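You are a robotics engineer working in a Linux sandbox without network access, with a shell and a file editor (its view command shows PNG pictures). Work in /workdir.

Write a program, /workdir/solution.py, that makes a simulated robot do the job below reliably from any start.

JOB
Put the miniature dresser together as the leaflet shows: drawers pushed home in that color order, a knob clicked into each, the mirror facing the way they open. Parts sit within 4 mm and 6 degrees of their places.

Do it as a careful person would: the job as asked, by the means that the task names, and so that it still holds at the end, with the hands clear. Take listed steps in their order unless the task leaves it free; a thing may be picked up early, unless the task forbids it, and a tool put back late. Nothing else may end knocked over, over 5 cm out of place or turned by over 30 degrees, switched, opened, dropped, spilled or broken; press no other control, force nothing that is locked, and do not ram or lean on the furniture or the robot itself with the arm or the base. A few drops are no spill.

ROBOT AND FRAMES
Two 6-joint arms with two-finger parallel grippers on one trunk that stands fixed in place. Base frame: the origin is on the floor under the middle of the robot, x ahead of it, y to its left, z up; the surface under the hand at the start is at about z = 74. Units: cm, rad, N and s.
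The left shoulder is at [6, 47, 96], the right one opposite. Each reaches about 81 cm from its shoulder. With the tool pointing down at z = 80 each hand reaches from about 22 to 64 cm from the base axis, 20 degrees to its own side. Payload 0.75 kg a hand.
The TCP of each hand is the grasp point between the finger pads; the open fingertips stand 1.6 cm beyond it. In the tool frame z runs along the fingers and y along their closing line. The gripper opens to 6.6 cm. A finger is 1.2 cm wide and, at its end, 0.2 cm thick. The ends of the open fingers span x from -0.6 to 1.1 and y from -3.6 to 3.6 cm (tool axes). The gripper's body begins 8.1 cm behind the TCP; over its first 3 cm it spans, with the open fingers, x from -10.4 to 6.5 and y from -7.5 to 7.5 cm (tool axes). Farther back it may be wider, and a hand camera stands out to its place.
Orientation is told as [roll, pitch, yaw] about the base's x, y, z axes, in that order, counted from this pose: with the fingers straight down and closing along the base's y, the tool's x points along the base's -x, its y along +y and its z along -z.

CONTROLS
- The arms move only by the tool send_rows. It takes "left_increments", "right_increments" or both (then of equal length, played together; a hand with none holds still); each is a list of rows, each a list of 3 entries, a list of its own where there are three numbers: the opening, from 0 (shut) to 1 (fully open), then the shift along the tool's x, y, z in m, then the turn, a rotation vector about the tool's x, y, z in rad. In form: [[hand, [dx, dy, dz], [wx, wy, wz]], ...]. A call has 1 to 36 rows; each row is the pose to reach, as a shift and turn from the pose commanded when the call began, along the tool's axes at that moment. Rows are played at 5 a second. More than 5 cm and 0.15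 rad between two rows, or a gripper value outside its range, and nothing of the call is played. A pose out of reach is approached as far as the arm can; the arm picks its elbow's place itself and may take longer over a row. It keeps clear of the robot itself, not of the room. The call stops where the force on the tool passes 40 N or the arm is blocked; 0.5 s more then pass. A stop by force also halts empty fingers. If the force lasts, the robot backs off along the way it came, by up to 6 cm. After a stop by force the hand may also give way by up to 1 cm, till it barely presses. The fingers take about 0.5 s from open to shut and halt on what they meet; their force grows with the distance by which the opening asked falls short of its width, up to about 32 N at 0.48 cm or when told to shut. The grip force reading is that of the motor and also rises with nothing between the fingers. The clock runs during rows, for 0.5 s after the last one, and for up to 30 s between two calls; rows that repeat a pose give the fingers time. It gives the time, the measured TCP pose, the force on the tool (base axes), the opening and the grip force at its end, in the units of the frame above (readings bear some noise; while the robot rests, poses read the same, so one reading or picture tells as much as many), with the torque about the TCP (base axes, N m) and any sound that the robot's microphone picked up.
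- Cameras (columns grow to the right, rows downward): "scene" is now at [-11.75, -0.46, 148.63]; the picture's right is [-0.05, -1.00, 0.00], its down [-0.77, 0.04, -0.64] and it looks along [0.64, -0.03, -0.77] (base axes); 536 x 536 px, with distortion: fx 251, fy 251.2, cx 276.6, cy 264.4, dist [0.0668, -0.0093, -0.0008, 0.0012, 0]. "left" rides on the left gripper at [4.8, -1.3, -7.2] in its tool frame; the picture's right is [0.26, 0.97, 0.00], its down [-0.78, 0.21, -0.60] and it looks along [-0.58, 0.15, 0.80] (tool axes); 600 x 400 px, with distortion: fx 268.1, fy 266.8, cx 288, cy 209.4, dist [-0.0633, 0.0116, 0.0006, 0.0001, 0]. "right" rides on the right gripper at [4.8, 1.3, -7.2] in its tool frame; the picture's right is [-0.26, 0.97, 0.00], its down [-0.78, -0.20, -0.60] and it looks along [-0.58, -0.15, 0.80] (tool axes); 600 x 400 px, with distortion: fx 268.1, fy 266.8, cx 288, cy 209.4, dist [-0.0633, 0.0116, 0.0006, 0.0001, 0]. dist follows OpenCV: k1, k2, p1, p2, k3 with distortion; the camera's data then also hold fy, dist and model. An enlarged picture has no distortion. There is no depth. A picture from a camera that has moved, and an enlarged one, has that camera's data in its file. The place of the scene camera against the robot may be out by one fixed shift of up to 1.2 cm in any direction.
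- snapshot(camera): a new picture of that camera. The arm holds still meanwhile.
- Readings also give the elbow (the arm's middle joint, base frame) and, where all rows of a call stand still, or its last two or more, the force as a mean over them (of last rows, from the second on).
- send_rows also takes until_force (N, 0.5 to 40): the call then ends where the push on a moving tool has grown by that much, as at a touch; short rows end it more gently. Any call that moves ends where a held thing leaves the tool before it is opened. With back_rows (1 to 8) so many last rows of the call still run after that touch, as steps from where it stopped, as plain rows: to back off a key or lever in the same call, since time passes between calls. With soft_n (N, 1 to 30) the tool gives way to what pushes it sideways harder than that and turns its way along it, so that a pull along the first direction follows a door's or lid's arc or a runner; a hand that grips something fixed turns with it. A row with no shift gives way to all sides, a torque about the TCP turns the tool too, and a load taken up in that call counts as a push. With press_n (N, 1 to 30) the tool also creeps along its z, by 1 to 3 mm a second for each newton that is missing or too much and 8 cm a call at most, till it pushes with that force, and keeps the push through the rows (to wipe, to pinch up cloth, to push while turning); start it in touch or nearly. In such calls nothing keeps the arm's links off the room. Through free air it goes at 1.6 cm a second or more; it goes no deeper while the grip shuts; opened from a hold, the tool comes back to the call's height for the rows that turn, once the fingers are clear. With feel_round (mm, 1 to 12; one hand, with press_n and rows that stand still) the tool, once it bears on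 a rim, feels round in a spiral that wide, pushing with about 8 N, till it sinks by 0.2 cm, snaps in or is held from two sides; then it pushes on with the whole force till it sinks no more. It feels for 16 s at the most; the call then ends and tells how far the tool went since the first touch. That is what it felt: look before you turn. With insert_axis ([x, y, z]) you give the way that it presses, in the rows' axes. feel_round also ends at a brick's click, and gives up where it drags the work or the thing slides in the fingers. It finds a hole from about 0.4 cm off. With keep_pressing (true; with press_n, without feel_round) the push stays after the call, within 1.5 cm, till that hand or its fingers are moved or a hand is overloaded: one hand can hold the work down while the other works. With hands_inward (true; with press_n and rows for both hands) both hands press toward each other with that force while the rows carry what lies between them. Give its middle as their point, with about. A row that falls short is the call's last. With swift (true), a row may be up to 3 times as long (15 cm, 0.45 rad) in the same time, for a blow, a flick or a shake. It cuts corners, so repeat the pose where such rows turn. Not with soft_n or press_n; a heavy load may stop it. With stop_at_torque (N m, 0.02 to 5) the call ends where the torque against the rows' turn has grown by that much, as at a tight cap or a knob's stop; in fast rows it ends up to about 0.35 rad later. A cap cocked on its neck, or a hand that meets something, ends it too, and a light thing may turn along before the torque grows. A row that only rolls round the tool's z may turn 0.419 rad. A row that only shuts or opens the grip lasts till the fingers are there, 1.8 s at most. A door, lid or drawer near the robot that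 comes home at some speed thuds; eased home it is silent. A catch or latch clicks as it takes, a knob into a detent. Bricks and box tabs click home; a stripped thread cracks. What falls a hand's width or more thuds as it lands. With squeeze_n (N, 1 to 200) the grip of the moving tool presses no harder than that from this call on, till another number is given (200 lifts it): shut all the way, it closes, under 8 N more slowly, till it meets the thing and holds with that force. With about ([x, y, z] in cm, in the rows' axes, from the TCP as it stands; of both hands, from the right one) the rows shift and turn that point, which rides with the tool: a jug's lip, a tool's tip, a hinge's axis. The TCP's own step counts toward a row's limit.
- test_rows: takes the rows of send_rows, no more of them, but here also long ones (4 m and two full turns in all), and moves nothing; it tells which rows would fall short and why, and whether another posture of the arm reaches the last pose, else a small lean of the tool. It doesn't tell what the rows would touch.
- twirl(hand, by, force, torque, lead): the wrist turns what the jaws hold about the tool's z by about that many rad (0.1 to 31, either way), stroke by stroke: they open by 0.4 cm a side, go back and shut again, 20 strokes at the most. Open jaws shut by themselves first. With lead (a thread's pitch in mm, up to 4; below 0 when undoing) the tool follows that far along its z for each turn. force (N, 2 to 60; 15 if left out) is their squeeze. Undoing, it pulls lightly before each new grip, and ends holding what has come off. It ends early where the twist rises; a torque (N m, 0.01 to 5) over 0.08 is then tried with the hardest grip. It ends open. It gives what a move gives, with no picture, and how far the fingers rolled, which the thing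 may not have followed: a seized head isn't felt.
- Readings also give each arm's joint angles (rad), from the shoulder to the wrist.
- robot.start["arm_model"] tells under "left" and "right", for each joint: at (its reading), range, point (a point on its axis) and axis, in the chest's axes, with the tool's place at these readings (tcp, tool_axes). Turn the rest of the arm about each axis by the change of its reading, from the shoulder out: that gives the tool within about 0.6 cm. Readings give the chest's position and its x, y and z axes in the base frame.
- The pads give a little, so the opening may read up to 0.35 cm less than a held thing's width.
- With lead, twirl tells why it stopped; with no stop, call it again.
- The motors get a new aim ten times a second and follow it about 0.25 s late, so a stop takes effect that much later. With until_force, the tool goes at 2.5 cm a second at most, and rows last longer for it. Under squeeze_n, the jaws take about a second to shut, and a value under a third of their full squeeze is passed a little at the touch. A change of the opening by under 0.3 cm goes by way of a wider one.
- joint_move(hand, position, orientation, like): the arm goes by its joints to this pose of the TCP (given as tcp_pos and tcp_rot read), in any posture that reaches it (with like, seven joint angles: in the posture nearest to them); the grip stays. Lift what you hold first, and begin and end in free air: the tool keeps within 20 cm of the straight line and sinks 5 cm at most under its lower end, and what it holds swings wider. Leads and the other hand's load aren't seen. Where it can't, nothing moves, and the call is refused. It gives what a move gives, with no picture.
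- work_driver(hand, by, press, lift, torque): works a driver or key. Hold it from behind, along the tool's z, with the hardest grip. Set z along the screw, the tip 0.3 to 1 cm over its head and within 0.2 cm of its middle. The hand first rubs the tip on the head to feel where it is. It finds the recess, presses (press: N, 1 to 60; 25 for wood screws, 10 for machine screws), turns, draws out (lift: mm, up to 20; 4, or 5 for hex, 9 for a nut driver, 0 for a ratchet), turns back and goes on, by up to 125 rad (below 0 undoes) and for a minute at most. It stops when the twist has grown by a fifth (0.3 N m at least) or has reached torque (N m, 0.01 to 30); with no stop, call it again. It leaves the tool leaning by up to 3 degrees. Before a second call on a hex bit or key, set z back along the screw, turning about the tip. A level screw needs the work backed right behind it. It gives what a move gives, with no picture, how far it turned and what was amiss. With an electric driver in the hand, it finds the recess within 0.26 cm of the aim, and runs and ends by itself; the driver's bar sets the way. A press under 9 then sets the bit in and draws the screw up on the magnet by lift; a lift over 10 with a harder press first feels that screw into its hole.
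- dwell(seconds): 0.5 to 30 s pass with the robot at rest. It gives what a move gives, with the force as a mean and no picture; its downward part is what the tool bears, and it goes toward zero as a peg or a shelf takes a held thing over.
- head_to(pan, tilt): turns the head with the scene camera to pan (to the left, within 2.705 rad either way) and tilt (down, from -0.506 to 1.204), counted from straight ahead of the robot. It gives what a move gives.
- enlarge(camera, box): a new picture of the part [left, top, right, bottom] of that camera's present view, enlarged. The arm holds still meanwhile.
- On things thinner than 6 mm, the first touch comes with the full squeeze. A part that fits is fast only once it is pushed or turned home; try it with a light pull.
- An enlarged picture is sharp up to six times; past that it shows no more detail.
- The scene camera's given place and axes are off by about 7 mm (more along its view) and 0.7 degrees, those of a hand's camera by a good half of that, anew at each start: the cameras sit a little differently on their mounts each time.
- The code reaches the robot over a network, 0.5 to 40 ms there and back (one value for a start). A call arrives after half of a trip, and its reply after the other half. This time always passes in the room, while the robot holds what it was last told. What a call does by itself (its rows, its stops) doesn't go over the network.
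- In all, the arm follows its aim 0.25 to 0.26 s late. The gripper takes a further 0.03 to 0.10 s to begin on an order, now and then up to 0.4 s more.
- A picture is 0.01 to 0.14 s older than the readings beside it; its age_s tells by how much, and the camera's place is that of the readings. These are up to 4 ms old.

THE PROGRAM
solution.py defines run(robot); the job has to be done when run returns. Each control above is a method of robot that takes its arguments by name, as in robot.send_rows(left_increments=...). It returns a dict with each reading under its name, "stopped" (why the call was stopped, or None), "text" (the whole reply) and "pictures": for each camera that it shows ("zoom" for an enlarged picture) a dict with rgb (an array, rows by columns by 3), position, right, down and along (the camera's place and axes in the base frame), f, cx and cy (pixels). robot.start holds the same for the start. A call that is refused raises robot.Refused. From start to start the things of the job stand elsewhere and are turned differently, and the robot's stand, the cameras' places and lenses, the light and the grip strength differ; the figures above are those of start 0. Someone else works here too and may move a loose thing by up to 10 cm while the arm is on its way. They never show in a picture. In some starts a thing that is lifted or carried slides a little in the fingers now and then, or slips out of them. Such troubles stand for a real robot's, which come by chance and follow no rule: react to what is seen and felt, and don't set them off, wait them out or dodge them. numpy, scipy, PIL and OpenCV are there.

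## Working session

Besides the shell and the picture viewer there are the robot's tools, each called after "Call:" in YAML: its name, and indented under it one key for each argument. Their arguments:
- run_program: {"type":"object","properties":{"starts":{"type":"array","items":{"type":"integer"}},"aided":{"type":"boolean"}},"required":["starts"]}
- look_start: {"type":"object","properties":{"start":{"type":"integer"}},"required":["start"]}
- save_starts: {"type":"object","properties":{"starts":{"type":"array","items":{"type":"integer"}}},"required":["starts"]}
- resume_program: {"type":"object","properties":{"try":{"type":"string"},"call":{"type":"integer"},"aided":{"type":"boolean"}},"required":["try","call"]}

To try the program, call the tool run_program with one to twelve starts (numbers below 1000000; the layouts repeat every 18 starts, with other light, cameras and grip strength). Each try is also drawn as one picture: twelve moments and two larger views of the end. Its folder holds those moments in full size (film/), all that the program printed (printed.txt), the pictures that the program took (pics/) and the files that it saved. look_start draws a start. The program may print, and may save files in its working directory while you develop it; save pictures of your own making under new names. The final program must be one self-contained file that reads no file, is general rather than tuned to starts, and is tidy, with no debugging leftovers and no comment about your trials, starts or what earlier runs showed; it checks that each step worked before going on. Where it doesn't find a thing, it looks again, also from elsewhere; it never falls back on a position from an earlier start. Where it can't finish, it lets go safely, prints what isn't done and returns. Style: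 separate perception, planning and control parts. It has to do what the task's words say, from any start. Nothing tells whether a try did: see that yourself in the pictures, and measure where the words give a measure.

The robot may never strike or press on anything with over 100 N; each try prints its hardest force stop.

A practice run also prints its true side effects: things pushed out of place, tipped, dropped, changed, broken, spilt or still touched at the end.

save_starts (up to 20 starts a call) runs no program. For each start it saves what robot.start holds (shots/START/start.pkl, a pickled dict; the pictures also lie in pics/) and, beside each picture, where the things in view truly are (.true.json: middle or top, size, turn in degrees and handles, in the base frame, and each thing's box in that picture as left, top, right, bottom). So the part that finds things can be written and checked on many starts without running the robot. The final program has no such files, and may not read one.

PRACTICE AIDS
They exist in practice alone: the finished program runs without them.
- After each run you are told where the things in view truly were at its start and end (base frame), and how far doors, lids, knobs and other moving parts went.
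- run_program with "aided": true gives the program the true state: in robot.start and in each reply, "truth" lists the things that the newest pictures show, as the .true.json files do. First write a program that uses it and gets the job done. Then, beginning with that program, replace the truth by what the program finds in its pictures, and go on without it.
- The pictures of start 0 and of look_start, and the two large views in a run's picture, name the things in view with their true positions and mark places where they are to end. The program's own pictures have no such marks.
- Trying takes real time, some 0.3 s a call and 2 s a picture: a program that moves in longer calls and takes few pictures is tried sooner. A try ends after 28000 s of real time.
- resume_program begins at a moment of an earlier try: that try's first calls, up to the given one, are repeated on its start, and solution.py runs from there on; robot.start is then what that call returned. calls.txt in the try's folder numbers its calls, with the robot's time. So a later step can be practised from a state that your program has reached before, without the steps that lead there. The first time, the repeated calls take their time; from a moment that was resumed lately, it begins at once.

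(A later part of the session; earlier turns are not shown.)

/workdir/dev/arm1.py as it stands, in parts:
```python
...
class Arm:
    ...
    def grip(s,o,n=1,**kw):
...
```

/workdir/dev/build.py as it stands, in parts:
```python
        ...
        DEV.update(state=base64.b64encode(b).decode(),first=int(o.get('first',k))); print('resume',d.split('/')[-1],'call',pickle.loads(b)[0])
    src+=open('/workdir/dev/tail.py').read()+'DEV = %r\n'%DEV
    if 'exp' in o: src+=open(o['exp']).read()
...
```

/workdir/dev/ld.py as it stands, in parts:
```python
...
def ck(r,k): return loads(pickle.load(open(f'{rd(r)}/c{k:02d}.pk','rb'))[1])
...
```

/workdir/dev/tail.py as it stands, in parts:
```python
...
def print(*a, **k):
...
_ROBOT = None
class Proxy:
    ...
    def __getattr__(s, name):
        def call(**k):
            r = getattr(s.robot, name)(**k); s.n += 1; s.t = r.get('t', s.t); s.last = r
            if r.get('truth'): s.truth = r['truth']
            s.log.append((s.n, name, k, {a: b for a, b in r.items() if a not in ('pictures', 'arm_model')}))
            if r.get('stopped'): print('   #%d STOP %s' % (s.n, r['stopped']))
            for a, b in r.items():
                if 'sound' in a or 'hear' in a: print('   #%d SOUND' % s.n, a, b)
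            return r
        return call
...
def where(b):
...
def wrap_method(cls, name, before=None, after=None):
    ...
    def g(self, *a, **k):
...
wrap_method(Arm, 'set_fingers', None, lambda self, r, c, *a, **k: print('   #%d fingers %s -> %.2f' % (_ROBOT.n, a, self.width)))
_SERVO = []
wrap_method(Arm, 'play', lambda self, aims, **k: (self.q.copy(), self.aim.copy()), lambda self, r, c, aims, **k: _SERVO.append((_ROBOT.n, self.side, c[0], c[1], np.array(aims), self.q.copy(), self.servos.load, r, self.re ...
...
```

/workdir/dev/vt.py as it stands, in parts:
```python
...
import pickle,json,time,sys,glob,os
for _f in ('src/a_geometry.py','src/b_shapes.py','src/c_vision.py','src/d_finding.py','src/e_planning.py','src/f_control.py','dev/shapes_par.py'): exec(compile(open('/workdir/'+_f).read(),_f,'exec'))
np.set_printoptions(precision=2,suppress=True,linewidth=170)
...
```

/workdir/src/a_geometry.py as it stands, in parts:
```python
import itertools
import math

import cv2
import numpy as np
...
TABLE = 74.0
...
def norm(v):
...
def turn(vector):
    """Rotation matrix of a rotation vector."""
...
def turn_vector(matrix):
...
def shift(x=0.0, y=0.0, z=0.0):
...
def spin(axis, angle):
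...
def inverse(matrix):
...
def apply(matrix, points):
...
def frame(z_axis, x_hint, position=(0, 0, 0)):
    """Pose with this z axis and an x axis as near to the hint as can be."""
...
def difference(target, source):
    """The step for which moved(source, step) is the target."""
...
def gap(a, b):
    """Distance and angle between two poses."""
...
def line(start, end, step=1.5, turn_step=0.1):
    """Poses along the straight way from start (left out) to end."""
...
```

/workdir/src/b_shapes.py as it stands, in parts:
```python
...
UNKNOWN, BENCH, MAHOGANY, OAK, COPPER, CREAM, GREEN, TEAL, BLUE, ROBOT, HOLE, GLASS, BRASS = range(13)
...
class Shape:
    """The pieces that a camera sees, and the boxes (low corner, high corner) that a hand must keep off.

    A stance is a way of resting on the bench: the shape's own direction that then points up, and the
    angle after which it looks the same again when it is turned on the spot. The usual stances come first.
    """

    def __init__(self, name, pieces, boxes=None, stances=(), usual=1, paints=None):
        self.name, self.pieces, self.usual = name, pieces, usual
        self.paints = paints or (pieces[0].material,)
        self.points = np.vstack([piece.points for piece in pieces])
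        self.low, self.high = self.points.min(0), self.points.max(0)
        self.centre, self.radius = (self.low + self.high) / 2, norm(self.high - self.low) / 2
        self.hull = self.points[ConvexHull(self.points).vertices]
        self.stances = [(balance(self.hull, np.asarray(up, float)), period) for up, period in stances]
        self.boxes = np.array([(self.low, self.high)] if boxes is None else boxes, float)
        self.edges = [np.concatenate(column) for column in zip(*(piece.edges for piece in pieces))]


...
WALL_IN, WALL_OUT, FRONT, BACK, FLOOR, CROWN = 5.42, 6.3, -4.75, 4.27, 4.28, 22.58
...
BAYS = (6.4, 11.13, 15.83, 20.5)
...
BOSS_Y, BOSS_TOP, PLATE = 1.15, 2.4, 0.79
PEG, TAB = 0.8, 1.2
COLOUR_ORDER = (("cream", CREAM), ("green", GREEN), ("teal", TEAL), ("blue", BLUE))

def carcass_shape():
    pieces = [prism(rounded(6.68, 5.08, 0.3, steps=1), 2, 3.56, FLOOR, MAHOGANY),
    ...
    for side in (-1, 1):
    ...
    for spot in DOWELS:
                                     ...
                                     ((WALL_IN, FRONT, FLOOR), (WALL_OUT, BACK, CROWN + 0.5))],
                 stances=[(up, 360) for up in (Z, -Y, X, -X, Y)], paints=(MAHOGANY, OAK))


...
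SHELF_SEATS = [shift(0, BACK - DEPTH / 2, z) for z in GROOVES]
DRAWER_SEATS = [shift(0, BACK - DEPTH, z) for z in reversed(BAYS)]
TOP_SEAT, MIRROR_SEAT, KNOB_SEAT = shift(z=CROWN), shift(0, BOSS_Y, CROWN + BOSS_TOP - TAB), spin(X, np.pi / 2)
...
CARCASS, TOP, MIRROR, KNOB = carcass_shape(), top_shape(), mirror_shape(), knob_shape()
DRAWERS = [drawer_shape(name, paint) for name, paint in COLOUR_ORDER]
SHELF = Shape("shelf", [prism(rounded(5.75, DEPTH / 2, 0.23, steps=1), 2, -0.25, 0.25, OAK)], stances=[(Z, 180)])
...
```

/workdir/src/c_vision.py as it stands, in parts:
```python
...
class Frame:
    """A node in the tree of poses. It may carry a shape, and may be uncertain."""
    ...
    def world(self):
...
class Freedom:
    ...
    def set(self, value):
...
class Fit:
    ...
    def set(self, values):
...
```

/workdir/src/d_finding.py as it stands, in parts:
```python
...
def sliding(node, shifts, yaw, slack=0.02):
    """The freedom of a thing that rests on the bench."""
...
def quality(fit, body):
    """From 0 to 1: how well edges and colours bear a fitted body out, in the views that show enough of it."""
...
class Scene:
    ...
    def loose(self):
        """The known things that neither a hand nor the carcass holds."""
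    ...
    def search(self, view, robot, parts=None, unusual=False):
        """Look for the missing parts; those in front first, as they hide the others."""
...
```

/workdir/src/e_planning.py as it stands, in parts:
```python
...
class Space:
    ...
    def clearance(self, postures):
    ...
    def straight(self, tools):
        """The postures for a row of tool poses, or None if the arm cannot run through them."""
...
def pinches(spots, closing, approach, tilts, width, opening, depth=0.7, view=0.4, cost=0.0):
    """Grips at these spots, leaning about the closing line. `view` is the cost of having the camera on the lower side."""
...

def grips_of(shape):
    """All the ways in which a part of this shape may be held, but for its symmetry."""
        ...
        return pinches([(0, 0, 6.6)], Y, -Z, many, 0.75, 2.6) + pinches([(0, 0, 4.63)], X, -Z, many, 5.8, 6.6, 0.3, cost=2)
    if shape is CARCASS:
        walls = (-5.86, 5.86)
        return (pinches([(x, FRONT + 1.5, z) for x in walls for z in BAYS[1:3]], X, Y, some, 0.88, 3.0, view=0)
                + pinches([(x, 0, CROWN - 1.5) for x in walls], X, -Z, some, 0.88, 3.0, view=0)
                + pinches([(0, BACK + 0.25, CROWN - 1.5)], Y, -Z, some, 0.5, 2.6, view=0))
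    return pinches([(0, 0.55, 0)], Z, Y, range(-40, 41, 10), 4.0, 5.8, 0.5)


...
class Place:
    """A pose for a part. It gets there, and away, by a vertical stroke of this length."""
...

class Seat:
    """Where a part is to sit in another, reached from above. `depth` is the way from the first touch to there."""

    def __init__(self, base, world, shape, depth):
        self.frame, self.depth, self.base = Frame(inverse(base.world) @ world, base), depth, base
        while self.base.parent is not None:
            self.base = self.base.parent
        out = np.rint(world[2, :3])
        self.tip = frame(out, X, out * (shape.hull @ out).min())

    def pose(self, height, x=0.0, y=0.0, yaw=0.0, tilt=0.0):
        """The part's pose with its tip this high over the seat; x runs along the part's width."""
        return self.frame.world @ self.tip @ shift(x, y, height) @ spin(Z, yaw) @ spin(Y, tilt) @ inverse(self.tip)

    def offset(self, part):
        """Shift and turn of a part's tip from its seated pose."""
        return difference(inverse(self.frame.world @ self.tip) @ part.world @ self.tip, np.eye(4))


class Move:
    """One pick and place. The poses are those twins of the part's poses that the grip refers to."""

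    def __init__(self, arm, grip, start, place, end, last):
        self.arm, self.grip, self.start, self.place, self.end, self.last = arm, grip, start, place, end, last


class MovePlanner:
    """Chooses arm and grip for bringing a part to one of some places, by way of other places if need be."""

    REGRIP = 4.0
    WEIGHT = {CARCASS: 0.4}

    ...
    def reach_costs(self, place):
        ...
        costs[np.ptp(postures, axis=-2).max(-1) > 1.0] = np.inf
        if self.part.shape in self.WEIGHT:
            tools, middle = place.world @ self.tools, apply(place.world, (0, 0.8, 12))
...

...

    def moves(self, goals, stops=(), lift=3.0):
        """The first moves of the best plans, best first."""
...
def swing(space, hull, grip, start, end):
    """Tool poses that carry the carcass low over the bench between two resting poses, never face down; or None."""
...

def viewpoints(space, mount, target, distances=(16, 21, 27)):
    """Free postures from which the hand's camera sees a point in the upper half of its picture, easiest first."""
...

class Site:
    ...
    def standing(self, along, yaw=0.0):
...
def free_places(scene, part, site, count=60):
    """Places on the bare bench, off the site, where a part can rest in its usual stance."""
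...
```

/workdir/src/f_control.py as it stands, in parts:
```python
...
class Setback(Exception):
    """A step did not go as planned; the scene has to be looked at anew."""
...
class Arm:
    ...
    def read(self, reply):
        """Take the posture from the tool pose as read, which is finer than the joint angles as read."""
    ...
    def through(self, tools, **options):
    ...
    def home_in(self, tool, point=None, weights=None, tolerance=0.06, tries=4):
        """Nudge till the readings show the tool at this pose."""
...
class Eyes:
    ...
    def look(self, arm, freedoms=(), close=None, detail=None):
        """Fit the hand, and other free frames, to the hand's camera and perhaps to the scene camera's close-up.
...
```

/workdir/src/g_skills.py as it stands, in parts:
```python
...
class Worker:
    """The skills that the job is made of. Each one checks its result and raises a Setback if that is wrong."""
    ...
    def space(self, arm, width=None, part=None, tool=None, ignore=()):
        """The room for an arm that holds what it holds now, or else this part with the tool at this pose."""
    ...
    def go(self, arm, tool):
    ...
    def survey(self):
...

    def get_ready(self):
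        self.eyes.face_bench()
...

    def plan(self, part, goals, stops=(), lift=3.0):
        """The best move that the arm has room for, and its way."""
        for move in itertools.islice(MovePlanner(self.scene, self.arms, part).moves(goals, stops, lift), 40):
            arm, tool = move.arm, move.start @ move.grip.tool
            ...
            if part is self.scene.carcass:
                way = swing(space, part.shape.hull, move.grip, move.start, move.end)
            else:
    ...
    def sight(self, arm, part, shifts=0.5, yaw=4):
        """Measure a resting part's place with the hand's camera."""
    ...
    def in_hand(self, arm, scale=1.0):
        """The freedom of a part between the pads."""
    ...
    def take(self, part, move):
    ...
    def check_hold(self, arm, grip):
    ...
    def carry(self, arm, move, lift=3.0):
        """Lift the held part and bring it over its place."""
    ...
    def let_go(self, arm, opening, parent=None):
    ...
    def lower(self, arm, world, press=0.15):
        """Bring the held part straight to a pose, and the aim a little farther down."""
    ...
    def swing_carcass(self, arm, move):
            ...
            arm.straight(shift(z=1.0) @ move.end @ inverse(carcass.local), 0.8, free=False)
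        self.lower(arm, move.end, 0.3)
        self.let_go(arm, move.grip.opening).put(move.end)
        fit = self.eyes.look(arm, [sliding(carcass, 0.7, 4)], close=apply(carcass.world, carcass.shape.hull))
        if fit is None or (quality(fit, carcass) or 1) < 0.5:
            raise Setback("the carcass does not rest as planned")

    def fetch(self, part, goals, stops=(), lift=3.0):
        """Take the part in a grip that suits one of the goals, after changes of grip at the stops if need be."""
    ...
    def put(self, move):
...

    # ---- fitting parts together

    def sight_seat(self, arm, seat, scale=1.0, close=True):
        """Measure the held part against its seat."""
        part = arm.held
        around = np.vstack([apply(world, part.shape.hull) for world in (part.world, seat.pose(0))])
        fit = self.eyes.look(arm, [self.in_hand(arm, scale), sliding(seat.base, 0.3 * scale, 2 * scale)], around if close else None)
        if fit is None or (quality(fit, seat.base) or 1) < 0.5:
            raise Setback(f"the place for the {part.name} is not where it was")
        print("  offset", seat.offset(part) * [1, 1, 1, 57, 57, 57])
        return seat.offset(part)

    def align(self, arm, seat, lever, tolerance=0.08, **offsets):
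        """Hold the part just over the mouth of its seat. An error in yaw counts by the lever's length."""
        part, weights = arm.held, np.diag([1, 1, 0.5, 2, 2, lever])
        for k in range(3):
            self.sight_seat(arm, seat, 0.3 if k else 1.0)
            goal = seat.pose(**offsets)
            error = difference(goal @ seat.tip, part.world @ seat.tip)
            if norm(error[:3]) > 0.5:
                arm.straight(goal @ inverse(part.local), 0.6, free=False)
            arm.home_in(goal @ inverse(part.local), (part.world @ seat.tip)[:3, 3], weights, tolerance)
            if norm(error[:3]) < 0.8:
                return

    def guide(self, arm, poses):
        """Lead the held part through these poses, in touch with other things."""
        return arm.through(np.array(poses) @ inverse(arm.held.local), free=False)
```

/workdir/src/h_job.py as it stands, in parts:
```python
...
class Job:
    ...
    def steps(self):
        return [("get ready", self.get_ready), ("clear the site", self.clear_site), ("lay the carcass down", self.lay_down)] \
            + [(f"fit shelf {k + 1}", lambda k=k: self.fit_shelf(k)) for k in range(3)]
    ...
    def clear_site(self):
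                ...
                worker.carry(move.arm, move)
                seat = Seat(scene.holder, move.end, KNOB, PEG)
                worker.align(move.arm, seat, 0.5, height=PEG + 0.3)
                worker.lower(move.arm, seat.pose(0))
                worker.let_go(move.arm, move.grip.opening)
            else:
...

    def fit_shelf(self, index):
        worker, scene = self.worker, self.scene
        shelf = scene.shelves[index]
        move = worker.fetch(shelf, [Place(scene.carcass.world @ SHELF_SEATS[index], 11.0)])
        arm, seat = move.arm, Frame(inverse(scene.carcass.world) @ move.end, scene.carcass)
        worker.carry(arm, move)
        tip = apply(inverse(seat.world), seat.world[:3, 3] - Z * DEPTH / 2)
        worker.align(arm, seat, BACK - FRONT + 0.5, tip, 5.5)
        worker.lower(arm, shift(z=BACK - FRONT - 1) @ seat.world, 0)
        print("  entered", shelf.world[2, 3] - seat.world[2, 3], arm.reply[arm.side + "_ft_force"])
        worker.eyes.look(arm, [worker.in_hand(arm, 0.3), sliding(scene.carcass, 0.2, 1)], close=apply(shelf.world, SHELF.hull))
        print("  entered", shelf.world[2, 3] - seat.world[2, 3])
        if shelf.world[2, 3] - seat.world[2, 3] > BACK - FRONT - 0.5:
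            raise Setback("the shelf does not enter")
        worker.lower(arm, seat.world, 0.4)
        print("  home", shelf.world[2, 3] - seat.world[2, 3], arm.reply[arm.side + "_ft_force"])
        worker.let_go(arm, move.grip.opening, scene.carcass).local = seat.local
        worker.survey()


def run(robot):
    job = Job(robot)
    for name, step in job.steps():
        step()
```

View /workdir/start0/pics/000_scene.png

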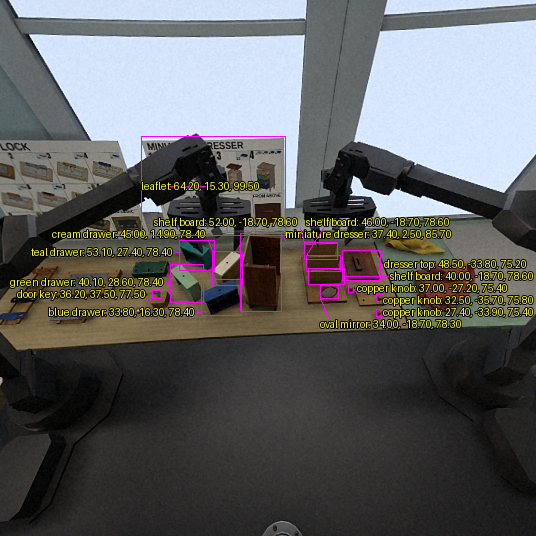

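```bash
cd /workdir && python - <<'E'
import pickle,glob,re
keys=set()
for f in glob.glob('runs/01*/log.pkl'):
    try: s,l=pickle.load(open(f,'rb'))
    except Exception as e: print(f,e); continue
    for n,name,k,r in l:
        keys|=set(r)
        t=r.get('text','')
        if re.search('sound|heard|click|thud|micro',t): print(f,n,t[-300:])
print(keys)
print(l[-3][3]['text'])
E
python - <<'E'
import json
for s in (1,7):
    t=json.load(open(f'/workdir/shots/{s}/pics/000_scene.true.json'))
    for x in (t if isinstance(t,list) else t.get('things',t)): print({k:v for k,v in x.items() if k!='box'})
    break
E
```

```text
{'3.18 times; it has an f, cx and cy of its own', 'right_mean force', '3.35 times; it has an f, cx and cy of its own', '6.06 times; it has an f, cx and cy of its own', '3.20 times; it has an f, cx and cy of its own', '3.46 times; it has an f, cx and cy of its own', '3.17 times; it has an f, cx and cy of its own', 'text', 'left_ft_force', 'right_tcp_rot', 'truth', '6.04 times; it has an f, cx and cy of its own', 'left_tcp_rot', '3.19 times; it has an f, cx and cy of its own', '5.97 times; it has an f, cx and cy of its own', 'taken', 'stopped in row 3 (right hand)', 'the right tool went since the first touch', 'right_grip_force', 'chest position', 'right_gripper_width', 'left_joint angles', 't', 'stopped', 'head pan, tilt', 'left_elbow', '5.98 times; it has an f, cx and cy of its own', 'left_gripper_width', 'right_moment', 'left_tcp_pos', 'right_ft_force', 'left_mean force', '5.99 times; it has an f, cx and cy of its own', 'right_elbow', 'left_grip_force', "left joints allow a turn about the tool's z of", 'right_joint angles', 'chest axes', 'left_moment', "right joints allow a turn about the tool's z of", 'right_tcp_pos'}
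t: 57.3
left_tcp_pos: [25.89, 41.04, 109.79]
left_tcp_rot: [0.0, 0.007, 0.0]
left_ft_force: [3.1, -0.6, 0.7]
left_moment: [-0.01, -0.09, 0.06]
left_gripper_width: 6.6
left_grip_force: 0.1
left_joint angles: [0.29, -0.487, 0.0, 1.909, 0.002, 1.726, 0.29]
left_elbow: [-2.39, 49.5, 125.3]
right_tcp_pos: [42.35, -35.26, 87.22]
right_tcp_rot: [0.878, 0.105, 0.386]
right_ft_force: [1.8, 0.4, 2.3]
right_moment: [-0.1, -0.15, 0.11]
right_gripper_width: 6.6
right_grip_force: 0.0
right_joint angles: [-0.045, 0.527, 0.0, 1.731, 0.74, 1.464, -0.695]
right_elbow: [26.2, -47.92, 118.91]
right joints allow a turn about the tool's z of: [3.665, -2.269]
chest position: [-0.01, 0.01, 95.99]
chest axes: [[1.0, 0.0, 0.0], [0.0, 1.0, 0.0], [0.0, 0.0, 1.0]]
head pan, tilt: [0.0, 0.901]
{'name': 'miniature dresser', 'centre': [49.8, -2.2, 85.7], 'size': [13.4, 10.2, 23.4], 'yaw': -90.0, 'tilt': 0, 'foot_top_z': [74.0, 97.3]}
{'name': 'shelf board', 'centre': [40.0, -18.7, 78.6], 'size': [11.5, 8.9, 0.5], 'yaw': -90.0, 'tilt': 90, 'foot_top_z': [74.2, 83.1]}
{'name': 'shelf board', 'centre': [46.0, -18.7, 78.6], 'size': [11.5, 8.9, 0.5], 'yaw': -90.0, 'tilt': 90, 'foot_top_z': [74.2, 83.1]}
{'name': 'shelf board', 'centre': [52.0, -18.7, 78.6], 'size': [11.5, 8.9, 0.5], 'yaw': -90.0, 'tilt': 90, 'foot_top_z': [74.2, 83.1]}
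{'name': 'dresser top', 'centre': [49.4, -32.7, 75.2], 'size': [14.0, 10.9, 2.4], 'yaw': -2.0, 'tilt': 0, 'foot_top_z': [74.0, 76.4]}
{'name': 'oval mirror', 'centre': [34.0, -18.7, 78.3], 'size': [5.8, 0.8, 8.1], 'yaw': -90.0, 'tilt': 0, 'foot_top_z': [74.3, 82.4]}
{'name': 'blue drawer', 'centre': [40.3, 14.9, 78.4], 'size': [10.6, 4.0, 8.9], 'yaw': -176.0, 'tilt': 0, 'foot_top_z': [74.0, 82.9]}
{'name': 'teal drawer', 'centre': [48.6, 23.1, 78.4], 'size': [10.6, 4.0, 8.9], 'yaw': -8.0, 'tilt': 0, 'foot_top_z': [74.0, 82.9]}
{'name': 'green drawer', 'centre': [33.3, 26.4, 78.4], 'size': [10.6, 4.0, 8.9], 'yaw': -172.0, 'tilt': 0, 'foot_top_z': [74.0, 82.9]}
{'name': 'cream drawer', 'centre': [53.3, 12.2, 78.4], 'size': [10.6, 4.0, 8.9], 'yaw': -102.0, 'tilt': 0, 'foot_top_z': [74.0, 82.9]}
{'name': 'copper knob', 'centre': [27.9, -29.1, 75.4], 'size': [1.7, 1.7, 2.8], 'yaw': 157.0, 'tilt': 0, 'foot_top_z': [74.0, 76.7]}
{'name': 'copper knob', 'centre': [36.3, -40.7, 75.4], 'size': [1.7, 1.7, 2.8], 'yaw': -108.0, 'tilt': 0, 'foot_top_z': [74.0, 76.7]}
{'name': 'copper knob', 'centre': [36.4, -0.9, 75.4], 'size': [1.7, 1.7, 2.8], 'yaw': -36.0, 'tilt': 0, 'foot_top_z': [74.0, 76.7]}
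{'name': 'copper knob', 'centre': [29.0, -16.3, 75.4], 'size': [1.7, 1.7, 2.8], 'yaw': 127.0, 'tilt': 0, 'foot_top_z': [74.0, 76.7]}
{'name': 'leaflet', 'centre': [64.1, 13.8, 99.5], 'size': [42.0, 13.6, 29.0], 'yaw': -90.0, 'tilt': 0, 'foot_top_z': [85.0, 114.0]}
{'name': 'door key', 'centre': [36.3, 37.5, 77.5], 'size': [2.6, 1.5, 6.7], 'yaw': -90.0, 'tilt': 0, 'foot_top_z': [74.2, 80.9]}
```

```bash
cd /workdir && python - <<'E'
import re
def sub(f,a,b,c=1):
    s=open(f).read(); assert s.count(a)>=1,(f,a); open(f,'w').write(s.replace(a,b) if c==0 else s.replace(a,b,c))
B='src/b_shapes.py'
sub(B,'''    def __init__(self, name, pieces, boxes=None, stances=(), usual=1, paints=None):''','''    def __init__(self, name, pieces, boxes=None, stances=(), usual=1, paints=None, fitted=np.empty((0, 3))):''')
sub(B,'''        self.hull = self.points[ConvexHull(self.points).vertices]
''','''        outer = np.vstack([self.points, fitted])
        self.hull = outer[ConvexHull(outer).vertices]
''')
sub(B,'''    angle after which it looks the same again when it is turned on the spot. The usual stances come first.
''','''    angle after which it looks the same again when it is turned on the spot. The usual stances come first.
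    `fitted` are points of other parts that the shape may rest on as well.
''')
sub(B,'def carcass_shape():','def carcass_shape(**options):')
sub(B,'''stances=[(up, 360) for up in (Z, -Y, X, -X, Y)], paints=(MAHOGANY, OAK))''','''stances=[(up, 360) for up in (Z, -Y, X, -X, Y)], paints=(MAHOGANY, OAK), **options)''')
sub(B,'''DRAWERS = [drawer''','''TOPPED = carcass_shape(fitted=apply(TOP_SEAT, TOP.hull))
DRAWERS = [drawer''')
P='src/e_planning.py'
sub(P,'''    if shape is CARCASS:
        walls = (-5.86, 5.86)
        return (pinches([(x, FRONT + 1.5, z) for x in walls for z in BAYS[1:3]], X, Y, some, 0.88, 3.0, view=0)
                + pinches([(x, 0, CROWN - 1.5) for x in walls], X, -Z, some, 0.88, 3.0, view=0)
                + pinches([(0, BACK + 0.25, CROWN - 1.5)], Y, -Z, some, 0.5, 2.6, view=0))
''','''    if shape in (CARCASS, TOPPED):
        walls = (-5.86, 5.86)
        return (pinches([(x, FRONT + 1.5, z) for x in walls for z in BAYS[1:3]], X, Y, some, 0.88, 3.0, view=0)
                + pinches([(x, 0, CROWN - 1.5) for x in walls], X, -Z, some, 0.88, 3.0, view=0)
                + pinches([(0, BACK + 0.25, CROWN - 1.5)], Y, -Z, some, 0.5, 2.6, view=0))
''')
sub(P,'''    return pinches([(0, 0.55, 0)], Z, Y, range(-40, 41, 10), 4.0, 5.8, 0.5)''','''    return edge_pinches([(0, 0.6, 0)], Z, Y, range(-30, 31, 10), 4.0, 5.8)''')
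sub(P,'''def grips_of(shape):''','''def edge_pinches(spots, closing, approach, tilts, width, opening):
    """Grips in which the fingertips reach as far as the spots, along the approach, and no farther."""
    return [grip for tilt in tilts for grip in pinches(np.array(spots) - approach * 0.5 * abs(math.sin(math.radians(tilt))),
                                                       closing, approach, [tilt], width, opening, 0.0)]


def rim_grips():
    """Grips on the front rim of the fitted top."""
    return edge_pinches([(x, FRONT - 0.02, CROWN + PLATE / 2) for x in (-3, -2, 2, 3)], Z, Y, range(-50, 51, 10), PLATE, 2.2)


def grips_of(shape):''')
s=open(P).read()
a=s.index('class Seat:'); b=s.index('class Move:')
s=s[:a]+'''class Seat:
    """Where a part is to sit in another, reached from above. `depth` is the way from the first touch to there."""

    DEPTHS = {SHELF: BACK - FRONT, TOP: 0.77, KNOB: PEG, MIRROR: TAB, **dict.fromkeys(DRAWERS, BACK - FRONT)}

    def __init__(self, base, world, shape):
        self.frame, self.shape, self.depth, self.base = Frame(inverse(base.world) @ world, base), shape, self.DEPTHS[shape], base
        while self.base.parent is not None:
            self.base = self.base.parent
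        out = np.rint(world[2, :3])
        self.tip = frame(out, X, out * (shape.hull @ out).min())
        self.lever = {KNOB: 0.0, MIRROR: 1.5}.get(shape, 5.5)

    def pose(self, height, x=0.0, y=0.0, yaw=0.0, tilt=0.0):
        """The part's pose with its tip this high over the seat; x runs along the part's width."""
        return self.frame.world @ self.tip @ shift(x, y, height) @ spin(Z, yaw) @ spin(Y, tilt) @ inverse(self.tip)

    def offset(self, part):
        """Shift and turn of a part's tip from its seated pose."""
        return difference(inverse(self.frame.world @ self.tip) @ part.world @ self.tip, np.eye(4))

    def corner_first(self):
        """A shelf's way into its grooves: one corner leads, and a slight wiggle makes each corner find its groove."""
        tilt, wiggle = math.radians(2.5), math.radians(1.5)
        steps = [(h, -0.17) for h in np.linspace(0.45, 0, 16)] + [(h, 0.17) for h in np.linspace(-0.05, -0.6, 18)]
        return ([(self.depth + 0.6, -0.17, 0, 0, tilt)]
                + [(self.depth + h, x, 0, wiggle if k % 4 < 2 else -wiggle, tilt) for k, (h, x) in enumerate(steps)]
                + [(self.depth - h,) for h in (0.7, 1.0, 1.4)])


'''+s[b:]
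s=s.replace("WEIGHT = {CARCASS: 0.4}","HEAVY = (CARCASS, TOPPED)").replace("in self.WEIGHT:","in self.HEAVY:")
s=s.replace('''    def moves(self, goals''','''    def ease(self, place):
        """What it costs to bring the part to a place, if nothing is in the way."""
        here, there = (self.reach_costs(spot).min(-1) for spot in (Place(self.part.world, 3.0), place))
        there = there + [grip.cost for grip in self.grips]
        return min((here + there).min(), there.min() + self.REGRIP)

    def moves(self, goals''')
s=s.replace('''def viewpoints(''','''def tip_up(space, hull, grip, start, end):
    """Poses that raise the lying dresser by its top while its feet stay on the bench and slide to their place; or None."""
    whole, poses, shares = turn_vector(end[:3, :3] @ start[:3, :3].T), [start], np.linspace(0, 1, 41)[1:]
    for share in shares:
        rotation, foot = turn(whole * share) @ start[:3, :3], hull[(hull @ poses[-1][2, :3]).argmin()]
        position = apply(poses[-1], foot) - rotation @ foot
        poses.append(pose(rotation, (*position[:2], TABLE - (hull @ rotation[2]).min())))
    slide = end[:3, 3] - poses[-1][:3, 3]
    poses = np.array([shift(*slide * np.interp(share, (0.1, 0.3, 0.62), (0, 0.25, 1))) @ matrix for share, matrix in zip(shares, poses[1:])])
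    postures = space.straight(poses @ grip.tool)
    return poses if postures is not None and space.clearance(postures).min() > 0.8 else None


def viewpoints(''')
open(P,'w').write(s)

G='src/g_skills.py'
s=open(G).read()
a=s.index('    # ---- fitting parts together')
s=s[:a]+'''    # ---- fitting parts together

    def sight_seat(self, arm, seat, scale=1.0):
        """Measure the held part against its seat."""
        part = arm.held
        around = np.vstack([apply(world, part.shape.hull) for world in (part.world, seat.pose(0))])
        wide = np.vstack([around, apply(seat.base.world, seat.base.shape.hull)]) if part.shape.radius < 6 else around
        fit = self.eyes.look(arm, [self.in_hand(arm, scale), sliding(seat.base, 0.3 * scale, 2 * scale)], wide, around if part.shape is KNOB else None)
        if fit is None or (quality(fit, seat.base) or 1) < 0.5:
            raise Setback(f"the place for the {part.name} is not where it was")
        return seat.offset(part)

    def steer(self, arm, seat, offsets, tolerance=0.08, tries=4):
        """Nudge the held part to a pose over its seat, by the arm's readings."""
        part, weights = arm.held, np.diag([1, 1, 0.5, 2, 2, seat.lever + 0.3])
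        arm.home_in(seat.pose(*offsets) @ inverse(part.local), (part.world @ seat.tip)[:3, 3], weights, tolerance, tries)

    def align(self, arm, seat, offsets):
        """Bring the held part to a pose just over the mouth of its seat, by sight."""
        part = arm.held
        for k in range(3):
            self.sight_seat(arm, seat, 0.3 if k else 1.0)
            away = gap(seat.pose(*offsets) @ seat.tip, part.world @ seat.tip)[0]
            if away > 0.5:
                self.guide(arm, seat, line(part.world, seat.pose(*offsets), 0.6, 0.03))
            self.steer(arm, seat, offsets)
            if away < 0.8:
                return

    def guide(self, arm, seat, way):
        """Lead the held part through poses, or offsets from its seat, in touch with other things."""
        poses = np.array([seat.pose(*step) if isinstance(step, tuple) else step for step in way])
        return arm.through(poses @ inverse(arm.held.local), free=False)

    def enter(self, arm, seat):
        """Get the held part's tip into the mouth of its seat."""
        part, depth = arm.held, seat.depth
        for x, y in ((0, 0), (0, 0), (0, 0.12), (0, -0.12), (0.12, 0), (-0.12, 0)):
            if part.shape is SHELF:
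                way = seat.corner_first()
                self.align(arm, seat, way[0])
                self.guide(arm, seat, way[1:])
            else:
                self.align(arm, seat, (depth + 0.45, x, y))
                for height in (depth + 0.2, depth - 0.05):
                    self.steer(arm, seat, (height, x, y), 0.05, 2)
                self.guide(arm, seat, [(depth - h, x, y) for h in np.arange(0.3, min(depth, 1.4) + 0.3, 0.25)])
            if self.sight_seat(arm, seat, 0.5)[2] < depth - min(depth / 2, 0.8):
                return
            self.guide(arm, seat, line(part.world, seat.pose(depth + 1.0), 0.5))
        raise Setback(f"the {part.name} does not go in")

    def press_home(self, arm, seat, height=0.0, press=0.5):
        """Slide the held part down to a height over its seat, and put the aim a little lower."""
        now = seat.offset(arm.held)[2]
        self.guide(arm, seat, [(h,) for h in np.r_[np.arange(now - 0.5, height + 0.5, -0.7), np.arange(min(now, height + 0.5), height - press, -0.2), height - press]])
        self.guide(arm, seat, [(height,)])

    def fit(self, part, base, local, stops=(), height=0.0, press=0.5):
        """Take a part, put it into its seat on the base and let go."""
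        move = self.fetch(part, [Place(base.world @ local, Seat.DEPTHS[part.shape] + 2.0)], stops)
        arm, seat = move.arm, Seat(base, move.end, part.shape)
        self.carry(arm, move)
        self.enter(arm, seat)
        self.press_home(arm, seat, height, press)
        if self.sight_seat(arm, seat, 0.5)[2] > height + 0.25:
            raise Setback(f"the {part.name} does not go home")
        self.let_go(arm, move.grip.opening, base).local = seat.frame.local
        return arm
'''
s=s.replace('''    def plan(self, part, goals, stops=(), lift=3.0):''','''    def plan(self, part, goals, stops=(), lift=3.0, grips=None):''')
s=s.replace("MovePlanner(self.scene, self.arms, part).moves","MovePlanner(self.scene, self.arms, part, grips).moves")
s=s.replace("way = swing(space, part.shape.hull","way = (tip_up if grips else swing)(space, part.shape.hull")
s=s.replace('''    def fetch(self, part,''','''    def raise_dresser(self, goals):
        """Stand the full dresser up. It is too heavy to be lifted, so the bench keeps bearing its feet."""
        carcass = self.scene.carcass
        move = self.plan(carcass, goals, (), 0.0, rim_grips())
        self.take(carcass, move)
        arm = move.arm
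        poses = tip_up(self.space(arm, ignore=[self.scene.bench]), carcass.shape.hull, move.grip, carcass.world, move.end)
        if poses is None:
            raise Setback("no room to raise the dresser")
        arm.servos.load = 0.4
        arm.through(poses @ inverse(carcass.local), free=False)
        self.check_hold(arm, move.grip)
        self.release_carcass(arm, move)

    def fetch(self, part,''')
s=s.replace('''        self.lower(arm, move.end, 0.3)
        self.let_go(arm, move.grip.opening).put(move.end)
''','''        self.lower(arm, move.end, 0.3)
        self.release_carcass(arm, move)

    def release_carcass(self, arm, move):
        carcass = self.let_go(arm, move.grip.opening)
        carcass.put(move.end)
''')
open(G,'w').write(s)

H='src/h_job.py'
s=open(H).read()
a=s.index('    def fit_shelf'); b=s.index('def run(')
s=s[:a]+'''    def fit_shelf(self, index):
        self.worker.fit(self.scene.shelves[index], self.scene.carcass, SHELF_SEATS[index])
        self.worker.survey()

    def stand_up(self):
        worker, scene = self.worker, self.scene
        planner = MovePlanner(scene, worker.arms, scene.top)
        worlds = [self.site.standing(along, yaw) for along in (7, 10, 13, 16, 19) for yaw in np.radians(range(-75, 76, 15))]
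        goals = [Place(world, 2.0, planner.ease(Place(world @ TOP_SEAT, 3.0))) for world in worlds]
        worker.put(worker.fetch(scene.carcass, goals, (), 2.0))
        worker.survey()

    def fit_top(self):
        scene = self.scene
        self.worker.fit(scene.top, scene.carcass, TOP_SEAT, free_places(scene, scene.top, self.site))
        scene.carcass.shape = TOPPED
        self.worker.survey()

    def fit_drawer(self, index):
        scene = self.scene
        drawer = scene.drawers[index]
        self.worker.fit(drawer, scene.carcass, DRAWER_SEATS[index], free_places(scene, drawer, self.site), (1.4, 0.7, 0.7, 1.0)[index], 0.0)
        self.worker.survey()

    def fit_knob(self, index):
        scene = self.scene
        knob = min((knob for knob in scene.knobs if knob in scene.loose()), key=lambda knob: -knob.world[2, 2] + 0.01 * norm(knob.middle - scene.carcass.middle))
        self.worker.fit(knob, scene.drawers[index], KNOB_SEAT, press=0.9)
        self.worker.survey()

    def raise_dresser(self):
        worker, scene = self.worker, self.scene
        planner = MovePlanner(scene, worker.arms, scene.mirror)
        worlds = [self.site.standing(along) for along in range(3, 16)]
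        worker.raise_dresser([Place(world, 0.0, planner.ease(Place(world @ MIRROR_SEAT, 3.0))) for world in worlds])
        worker.survey()

    def fit_mirror(self):
        scene = self.scene
        self.worker.fit(scene.mirror, scene.carcass, MIRROR_SEAT)
        self.worker.survey()


'''+s[b:]
a=s.index('        return [("get ready"'); b=s.index('    def get_ready')
s=s[:a]+'''        return [("get ready", self.get_ready), ("clear the site", self.clear_site), ("lay the carcass down", self.lay_down),
                *((f"fit shelf {k + 1}", partial(self.fit_shelf, k)) for k in range(3)),
                ("stand the carcass up", self.stand_up), ("fit the top", self.fit_top), ("lay the dresser down", self.lay_down),
                *((f"fit the {name} drawer", partial(self.fit_drawer, k)) for k, (name, _) in enumerate(COLOUR_ORDER)),
                *((f"fit the {name} drawer's knob", partial(self.fit_knob, k)) for k, (name, _) in enumerate(COLOUR_ORDER)),
                ("stand the dresser up", self.raise_dresser), ("fit the mirror", self.fit_mirror)]

'''+s[b:]
s=s.replace('''                seat = Seat(scene.holder, move.end, KNOB, PEG)
                worker.align(move.arm, seat, 0.5, height=PEG + 0.3)
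                worker.lower(move.arm, seat.pose(0))
''','''                seat = Seat(scene.holder, move.end, KNOB)
                worker.enter(move.arm, seat)
''')
open(H,'w').write(s)
sub('src/a_geometry.py','import math\n','import math\nfrom functools import partial\n')
T='dev/tail.py'
sub(T,'''            for a, b in r.items():
                if 'sound' in a or 'hear' in a: print('   #%d SOUND' % s.n, a, b)
''','''            for l in r.get('text', '').split('\\n'):
                if l and name not in ('enlarge', 'snapshot') and not l.startswith(('t:', 'left', 'right', 'chest', 'head', 'stopped', 'truth')): print('   #%d TEXT' % s.n, l[:200])
''')
sub(T,'''_SERVO = []''','''def _off(seat, part): return seat.offset(part) * [1, 1, 1, 57, 57, 57]
def _true(name): return [(t['centre'], t['yaw'], t['tilt']) for t in _ROBOT.truth or () if name in t['name']]
wrap_method(Worker, 'sight_seat', None, lambda self, r, c, arm, seat, *a, **k: print('        seen', _off(seat, arm.held)))
for _m in ('steer', 'guide'):
    wrap_method(Worker, _m, None, lambda self, r, c, arm, seat, *a, _m=_m, **k: print('   #%d %s' % (_ROBOT.n, _m), _off(seat, arm.held), arm.reply[arm.side + '_ft_force'], 'w%.2f' % arm.width))
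_SERVO = []''')
E
cat > dev/x2.py <<'E'

_ph = Worker.press_home
def _press_home(self, arm, seat, height=0.0, press=0.5):
    _ph(self, arm, seat, height, press)
    if arm.held is self.scene.shelves[0] or arm.held is self.scene.top or arm.held is self.scene.mirror:
        print('  PULL TEST'); self.sight_seat(arm, seat, .5)
        self.guide(arm, seat, [(h,) for h in (0.2, 0.4, 0.6)]); self.sight_seat(arm, seat, .5)
        _ph(self, arm, seat, height, press)
Worker.press_home = _press_home
E
python dev/build.py from=011_start1:3 stop=9 exp=dev/x2.py
```

```text
resume 011_start1 call 92
```

Call:
resume_program:
  try: "011_start1"
  call: 92
  aided: true

```text
start 1: the program ran to its end; ended at 302 s after 118 calls; force stops 0; side effects: none; picture: runs/013_start1/film.png
truly, at the start (base frame, cm): miniature dresser middle [49.8, -2.2, 85.7], turned -90.0 degrees; shelf board middle [40.0, -18.7, 78.6], turned -90.0 degrees; shelf board middle [46.0, -18.7, 78.6], turned -90.0 degrees; shelf board middle [52.0, -18.7, 78.6], turned -90.0 degrees; dresser top middle [49.4, -32.7, 75.2], turned -2.0 degrees; oval mirror middle [34.0, -18.7, 78.3], turned -90.0 degrees; blue drawer middle [40.3, 14.9, 78.4], turned -176.0 degrees; teal drawer middle [48.6, 23.1, 78.4], turned -8.0 degrees; green drawer middle [33.3, 26.4, 78.4], turned -172.0 degrees; cream drawer middle [53.3, 12.2, 78.4], turned -102.0 degrees; copper knob middle [27.9, -29.1, 75.4], turned 157.0 degrees; copper knob middle [36.3, -40.7, 75.4], turned -108.0 degrees; copper knob middle [36.4, -0.9, 75.4], turned -36.0 degrees; copper knob middle [29.0, -16.3, 75.4], turned 127.0 degrees; leaflet middle [64.1, 13.8, 99.5], turned -90.0 degrees; door key middle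 [36.3, 37.5, 77.5], turned -90.0 degrees
truly, at the end (base frame, cm): miniature dresser middle [35.8, -2.2, 85.7], turned -90.0 degrees; shelf board middle [35.6, -2.2, 82.7], turned 90.0 degrees; shelf board middle [35.6, -2.2, 87.4], turned -90.0 degrees; shelf board middle [35.6, -2.2, 92.1], turned -90.0 degrees; dresser top middle [49.4, -32.7, 75.2], turned -2.0 degrees; oval mirror middle [34.0, -18.7, 78.3], turned -90.0 degrees; blue drawer middle [40.3, 14.9, 78.4], turned -176.0 degrees; teal drawer middle [48.6, 23.1, 78.4], turned -8.0 degrees; green drawer middle [33.3, 26.4, 78.4], turned -172.0 degrees; cream drawer middle [53.3, 12.2, 78.4], turned -102.0 degrees; copper knob middle [27.9, -29.1, 75.4], turned 157.0 degrees; copper knob middle [36.3, -40.7, 75.4], turned -108.0 degrees; copper knob middle [37.5, -30.8, 75.8], turned 55.0 degrees; copper knob middle [29.0, -16.3, 75.4], turned 127.0 degrees; door key middle [36.3, 37.5, 77.5], turned -90.0 degrees; thumb nut middle [33.0, 44.0, 74.8], turned 90.0 degrees
Traceback (most recent call last):
  File "solution.py", line 2170, in fit
    move = self.fetch(part, [Place(base.world @ local, Seat.DEPTHS[part.shape] + 2.0)], stops)
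  File "solution.py", line 2095, in fetch
    move = self.plan(part, goals, stops, lift)
  File "solution.py", line 2336, in g
    r = f(self, *a, **k)
  File "solution.py", line 1993, in plan
    raise Setback(f"no way to move the {part.name}")
<run_path>.Setback: no way to move the top

== end #210 t=302 real=304
```

```bash
cd /workdir && cut -c1-200 runs/013_start1/trace.txt | head -130
```

```text
== 3 fit shelf 1  #92 t=0 real=0
   plan shelf right last=True from [ 40. -19.  83.] along [ 0.   -0.17 -0.98] to [35. -4. 83.] along [-0.02  0.17 -0.99] cam [0.   0.99 0.17] 0.1s
   #94 look r 0.85/333 hand 0.12 0.2 | shelf q0.91 0.09 0.1  1.4s
   #97 fingers (0,) -> 0.40
   #101 look r 0.83/252 0.84/604 hand 0.05 0.2 | shelf q0.87 0.05 0.3 | carcass q0.79 0.02 0.0  2.8s
        seen [ 0.13  0.18 10.99 -0.1   0.05  0.07]
   #102 guide [-0.13 -0.2   9.73 -0.34  2.32 -0.24] [-8.4, -12.4, -1.4] w0.40
   #103 steer [-0.19 -0.02  9.64 -0.1   2.6  -0.15] [-7.6, -10.2, -1.7] w0.40
   #105 look r 0.80/251 0.84/599 hand 0.03 0.1 | shelf q0.86 0.03 0.1 | carcass q0.76 0.00 0.0  3.2s
        seen [-0.21 -0.07  9.63 -0.22  2.61 -0.15]
   #106 steer [-0.15 -0.03  9.64 -0.22  2.61 -0.04] [-5.7, -8.2, 0.2] w0.40
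   #108 guide [-0.08  0.09  7.16  0.47  0.29  0.24] [5.4, 6.4, 1.4] w0.40
   #110 look r 0.83/228 0.84/569 hand 0.02 0.1 | shelf q0.83 0.03 0.5 | carcass q0.78 0.06 0.1  3.0s
        seen [-0.1   0.02  7.16  0.06  0.7   0.07]
   #111 guide [ 0.07 -0.05  0.03  0.02 -0.16  0.06] [0.0, -0.2, 9.6] w0.40
   #112 guide [-0.01  0.03  0.04  0.03  0.   -0.  ] [8.1, 11.3, -2.9] w0.40
  PULL TEST
   #114 look r 0.83/115 0.83/448 hand 0.03 0.0 | shelf q0.75 0.02 0.4 | carcass q0.78 0.01 0.0  3.6s
        seen [-0.06  0.08  0.04  0.25  0.21 -0.11]
   #115 guide [-0.03 -0.02  0.53 -0.03  0.18 -0.06] [-0.3, -0.9, -6.4] w0.40
   #117 look r 0.81/126 0.82/463 hand 0.01 0.1 | shelf q0.73 0.02 0.2 | carcass q0.77 0.04 0.0  3.4s
        seen [-0.01 -0.03  0.55  0.01 -0.   -0.05]
   #118 guide [-0.02 -0.03  0.03 -0.09 -0.11  0.18] [-2.8, -5.0, 8.5] w0.40
   #119 guide [-0.03 -0.03  0.07 -0.02  0.17  0.18] [-4.9, -8.4, 1.5] w0.40
   #121 look r 0.83/115 0.82/448 hand 0.02 0.0 | shelf q0.74 0.04 0.2 | carcass q0.77 0.01 0.0  3.5s
        seen [-0.01 -0.01  0.07  0.09  0.36  0.09]
   #122 fingers (2.2,) -> 2.18
   #127 survey missing [] moved [] 4.5s
== 4 fit shelf 2  #127 t=193 real=95
   plan shelf right last=True from [ 47. -20.  83.] along [-0.    0.34 -0.94] to [40. -4. 83.] along [-0.02  0.34 -0.94] cam [0.   0.94 0.34] 0.0s
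   #129 look r 0.88/288 hand 0.04 0.4 | shelf q0.82 0.07 0.1  2.4s
   #132 fingers (0,) -> 0.40
   #136 look r 0.82/252 0.85/542 hand 0.04 0.2 | shelf q0.86 0.04 0.5 | carcass q0.79 0.04 0.1  3.7s
        seen [-0.03  0.44 10.97 -0.26  0.46  0.37]
   #137 guide [-0.18 -0.13  9.59  0.05  2.33 -0.38] [-9.8, -10.9, -2.0] w0.40
   #138 steer [-0.19 -0.04  9.51  0.18  2.68  0.09] [-9.5, -10.6, -1.8] w0.40
   #140 look r 0.82/260 0.85/532 hand 0.05 0.1 | shelf q0.85 0.01 0.0 | carcass q0.80 0.01 0.1  4.4s
        seen [-0.17 -0.    9.52  0.16  2.65  0.  ]
   #140 steer [-0.17 -0.    9.52  0.16  2.65  0.  ] [-9.5, -10.6, -1.8] w0.40
   #142 guide [-0.    0.17  7.25  0.53  0.11  0.1 ] [1.9, 3.4, 3.5] w0.40
   #144 look r 0.83/261 0.84/536 hand 0.03 0.1 | shelf q0.86 0.03 0.4 | carcass q0.78 0.05 0.0  3.6s
        seen [-0.09  0.08  7.27  0.03  0.25  0.13]
   #145 guide [ 0.11  0.03  0.05  0.3  -0.22  0.21] [3.0, 0.7, 12.2] w0.40
   #146 guide [ 0.    0.02  0.09 -0.06 -0.   -0.33] [10.1, 11.1, -2.2] w0.40
   #148 look r 0.83/165 0.82/528 hand 0.03 0.1 | shelf q0.77 0.05 0.7 | carcass q0.78 0.03 0.1  3.1s
        seen [-0.04  0.05  0.06  0.32  0.56 -0.16]
   #149 fingers (2.2,) -> 2.18
   #154 survey missing [] moved [] 4.4s
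== 5 fit shelf 3  #154 t=229 real=171
   plan shelf right last=True from [ 52. -20.  83.] along [-0.    0.34 -0.94] to [44. -4. 83.] along [-0.02  0.34 -0.94] cam [0.   0.94 0.34] 0.1s
   #156 look r 0.86/236 hand 0.14 0.4 | shelf q0.87 0.13 0.0  2.5s
   #159 fingers (0,) -> 0.40
   #163 look r 0.84/260 0.87/495 hand 0.03 0.1 | shelf q0.88 0.09 0.5 | carcass q0.82 0.02 0.1  3.3s
        seen [ 0.23  0.27 11.08 -0.24 -0.18  0.59]
   #164 guide [-0.28 -0.12  9.65 -0.16  2.45  0.06] [-12.0, -13.4, -2.5] w0.40
   #168 steer [-0.4   0.1   9.53  0.06  3.22  0.08] [-11.7, -13.6, -3.2] w0.40
   #170 look r 0.85/257 0.86/485 hand 0.01 0.1 | shelf q0.90 0.04 0.1 | carcass q0.82 0.01 0.0  2.8s
        seen [-0.41  0.1   9.51  0.01  3.23 -0.01]
   #173 steer [-0.16 -0.04  9.66 -0.16  3.   -0.18] [-6.9, -7.8, -0.4] w0.40
   #175 guide [-0.06  0.12  6.98  0.48  0.27 -0.05] [6.3, 7.7, 1.4] w0.40
   #177 look r 0.88/224 0.86/477 hand 0.03 0.1 | shelf q0.89 0.06 0.9 | carcass q0.84 0.03 0.3  3.4s
        seen [-0.1   0.03  6.97  0.11  1.08  0.13]
   #178 guide [ 0.1  -0.03  0.02  0.01 -0.28  0.07] [0.2, -1.6, 9.1] w0.40
   #179 guide [ 0.09 -0.02  0.02  0.02 -0.18 -0.16] [2.3, 1.3, 3.8] w0.40
   #181 look r 0.85/136 0.84/440 hand 0.08 0.1 | shelf q0.81 0.06 0.7 | carcass q0.81 0.02 0.0  2.8s
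        seen [ 0.04  0.01 -0.05  0.67  0.17  0.08]
   #182 fingers (2.2,) -> 2.18
   #187 survey missing [] moved [] 3.8s
== 6 stand the carcass up  #187 t=272 real=250
   plan carcass right last=True from [38. -9. 83.] along [-0.28 -0.   -0.96] to [32. -9. 86.] along [ 0.97  0.   -0.26] cam [-0.26 -0.   -0.97] 0.3s
   #189 look r 0.84/399 hand 0.02 0.2 | carcass q0.74 0.14 0.3  1.9s
   #194 fingers (0,) -> 0.86
   #197 look r 0.71/232 0.83/494 hand 0.10 0.1 | carcass q0.73 0.54 2.2  3.6s
   #200 look r 0.70/243 0.81/494 hand 0.04 0.1 | carcass q0.70 0.04 0.2  2.4s
   #203 fingers (3.0,) -> 2.97
   #206 look r 0.68/300 0.81/550 hand 0.08 0.2 | carcass q0.63 0.14 0.3  2.7s
   #210 survey missing [] moved [] 3.2s
== 7 fit the top  #210 t=302 real=304
Traceback (most recent call last):
  File "solution.py", line 2170, in fit
    move = self.fetch(part, [Place(base.world @ local, Seat.DEPTHS[part.shape] + 2.0)], stops)
  File "solution.py", line 2095, in fetch
    move = self.plan(part, goals, stops, lift)
  File "solution.py", line 2336, in g
    r = f(self, *a, **k)
  File "solution.py", line 1993, in plan
    raise Setback(f"no way to move the {part.name}")
<run_path>.Setback: no way to move the top

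== end #210 t=302 real=304
```

```bash
cd /workdir && cat > dev/t20.py <<'E'
exec(open('/workdir/dev/ld.py').read())
job=ck(sys.argv[1],int(sys.argv[2])); W=job.worker; S=job.scene
print(where(S.carcass), where(S.top), job.site.start)
P=MovePlanner(S,W.arms,S.top); print(len(P.grips))
pl=Place(S.carcass.world@TOP_SEAT,2.8)
print(P.reach_costs(Place(S.top.world,3))[1,:,0]); print(P.reach_costs(pl)[1,:,0]);print(P.reach_costs(pl)[0,:,0])
print([round(g.cost,1) for g in P.grips])
for along in (4,7,10,13,16,19):
    print(along,[round(float(P.ease(Place(job.site.standing(along,np.radians(y))@TOP_SEAT,3))),1) for y in range(-180,180,15)])
print(len(free_places(S,S.top,job.site)))
E
python dev/t20.py 013_start1 7
```

```text
carcass [36.1 -3.1 85.7] z[0. 0. 1.] x[ 0. -1.  0.] top [ 50.1 -33.5  75.2] z[0. 0. 1.] x[ 1.   -0.02 -0.  ] [26. -3.]
14
[1.37 1.41 0.55 0.53 0.19 0.12 0.24 0.04 0.44 0.06 1.2  0.24  inf 1.98]
[ inf  inf  inf  inf  inf  inf  inf  inf 0.4  0.53 0.09 0.1  0.03 0.03]
[0.08 0.09 0.34 0.37  inf  inf  inf  inf  inf  inf  inf  inf  inf  inf]
[np.float64(0.2), np.float64(0.6), np.float64(0.1), np.float64(0.5), np.float64(0.0), np.float64(0.4), np.float64(0.2), np.float64(0.2), np.float64(0.4), np.float64(0.0), np.float64(0.5), np.float64(0.1), np.float64(0.6), np.float64(0.2)]
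4 [0.6, 0.3, 0.3, 0.4, 0.5, 0.3, 0.2, 0.2, 0.3, 0.6, 0.9, 1.0, 0.4, 0.3, 0.3, 0.5, 0.9, 0.7, 0.5, 0.4, 0.4, 0.6, 0.6, 0.6]
7 [0.6, 0.4, 0.4, 0.5, 0.7, 0.4, 0.3, 0.3, 0.4, 0.8, 1.0, 1.0, 0.4, 0.4, 0.5, 0.8, 2.6, 1.1, 0.6, 0.5, 0.6, 0.7, 0.7, 0.7]
10 [0.6, 0.5, 0.6, 0.9, 1.3, 0.6, 0.4, 0.4, 0.4, 1.1, 1.1, 0.8, 0.4, 0.5, 0.7, 1.8, 4.3, 1.4, 0.9, 0.7, 0.8, 0.8, 0.7, 0.7]
13 [0.8, 0.7, 1.0, 2.0, 2.9, 0.8, 0.5, 0.4, 0.5, 1.2, 1.3, 0.7, 0.5, 0.6, 1.4, 4.7, 4.3, 2.2, 1.0, 0.8, 0.8, 1.0, 0.9, 0.9]
16 [0.8, 1.0, 1.6, 4.8, 4.5, 1.3, 0.6, 0.5, 0.6, 1.8, 1.9, 0.7, 0.7, 1.3, 3.7, 4.7, 4.4, 2.9, 1.6, 1.0, 1.0, 1.2, 1.2, 1.1]
19 [1.1, 1.7, 3.3, 4.9, 4.7, 2.9, 1.1, 0.7, 0.9, 2.0, 2.1, 1.0, 1.7, 3.1, 4.9, 4.9, 4.6, 4.7, 2.1, 1.6, 1.3, 1.4, 1.3, 1.2]
0
```

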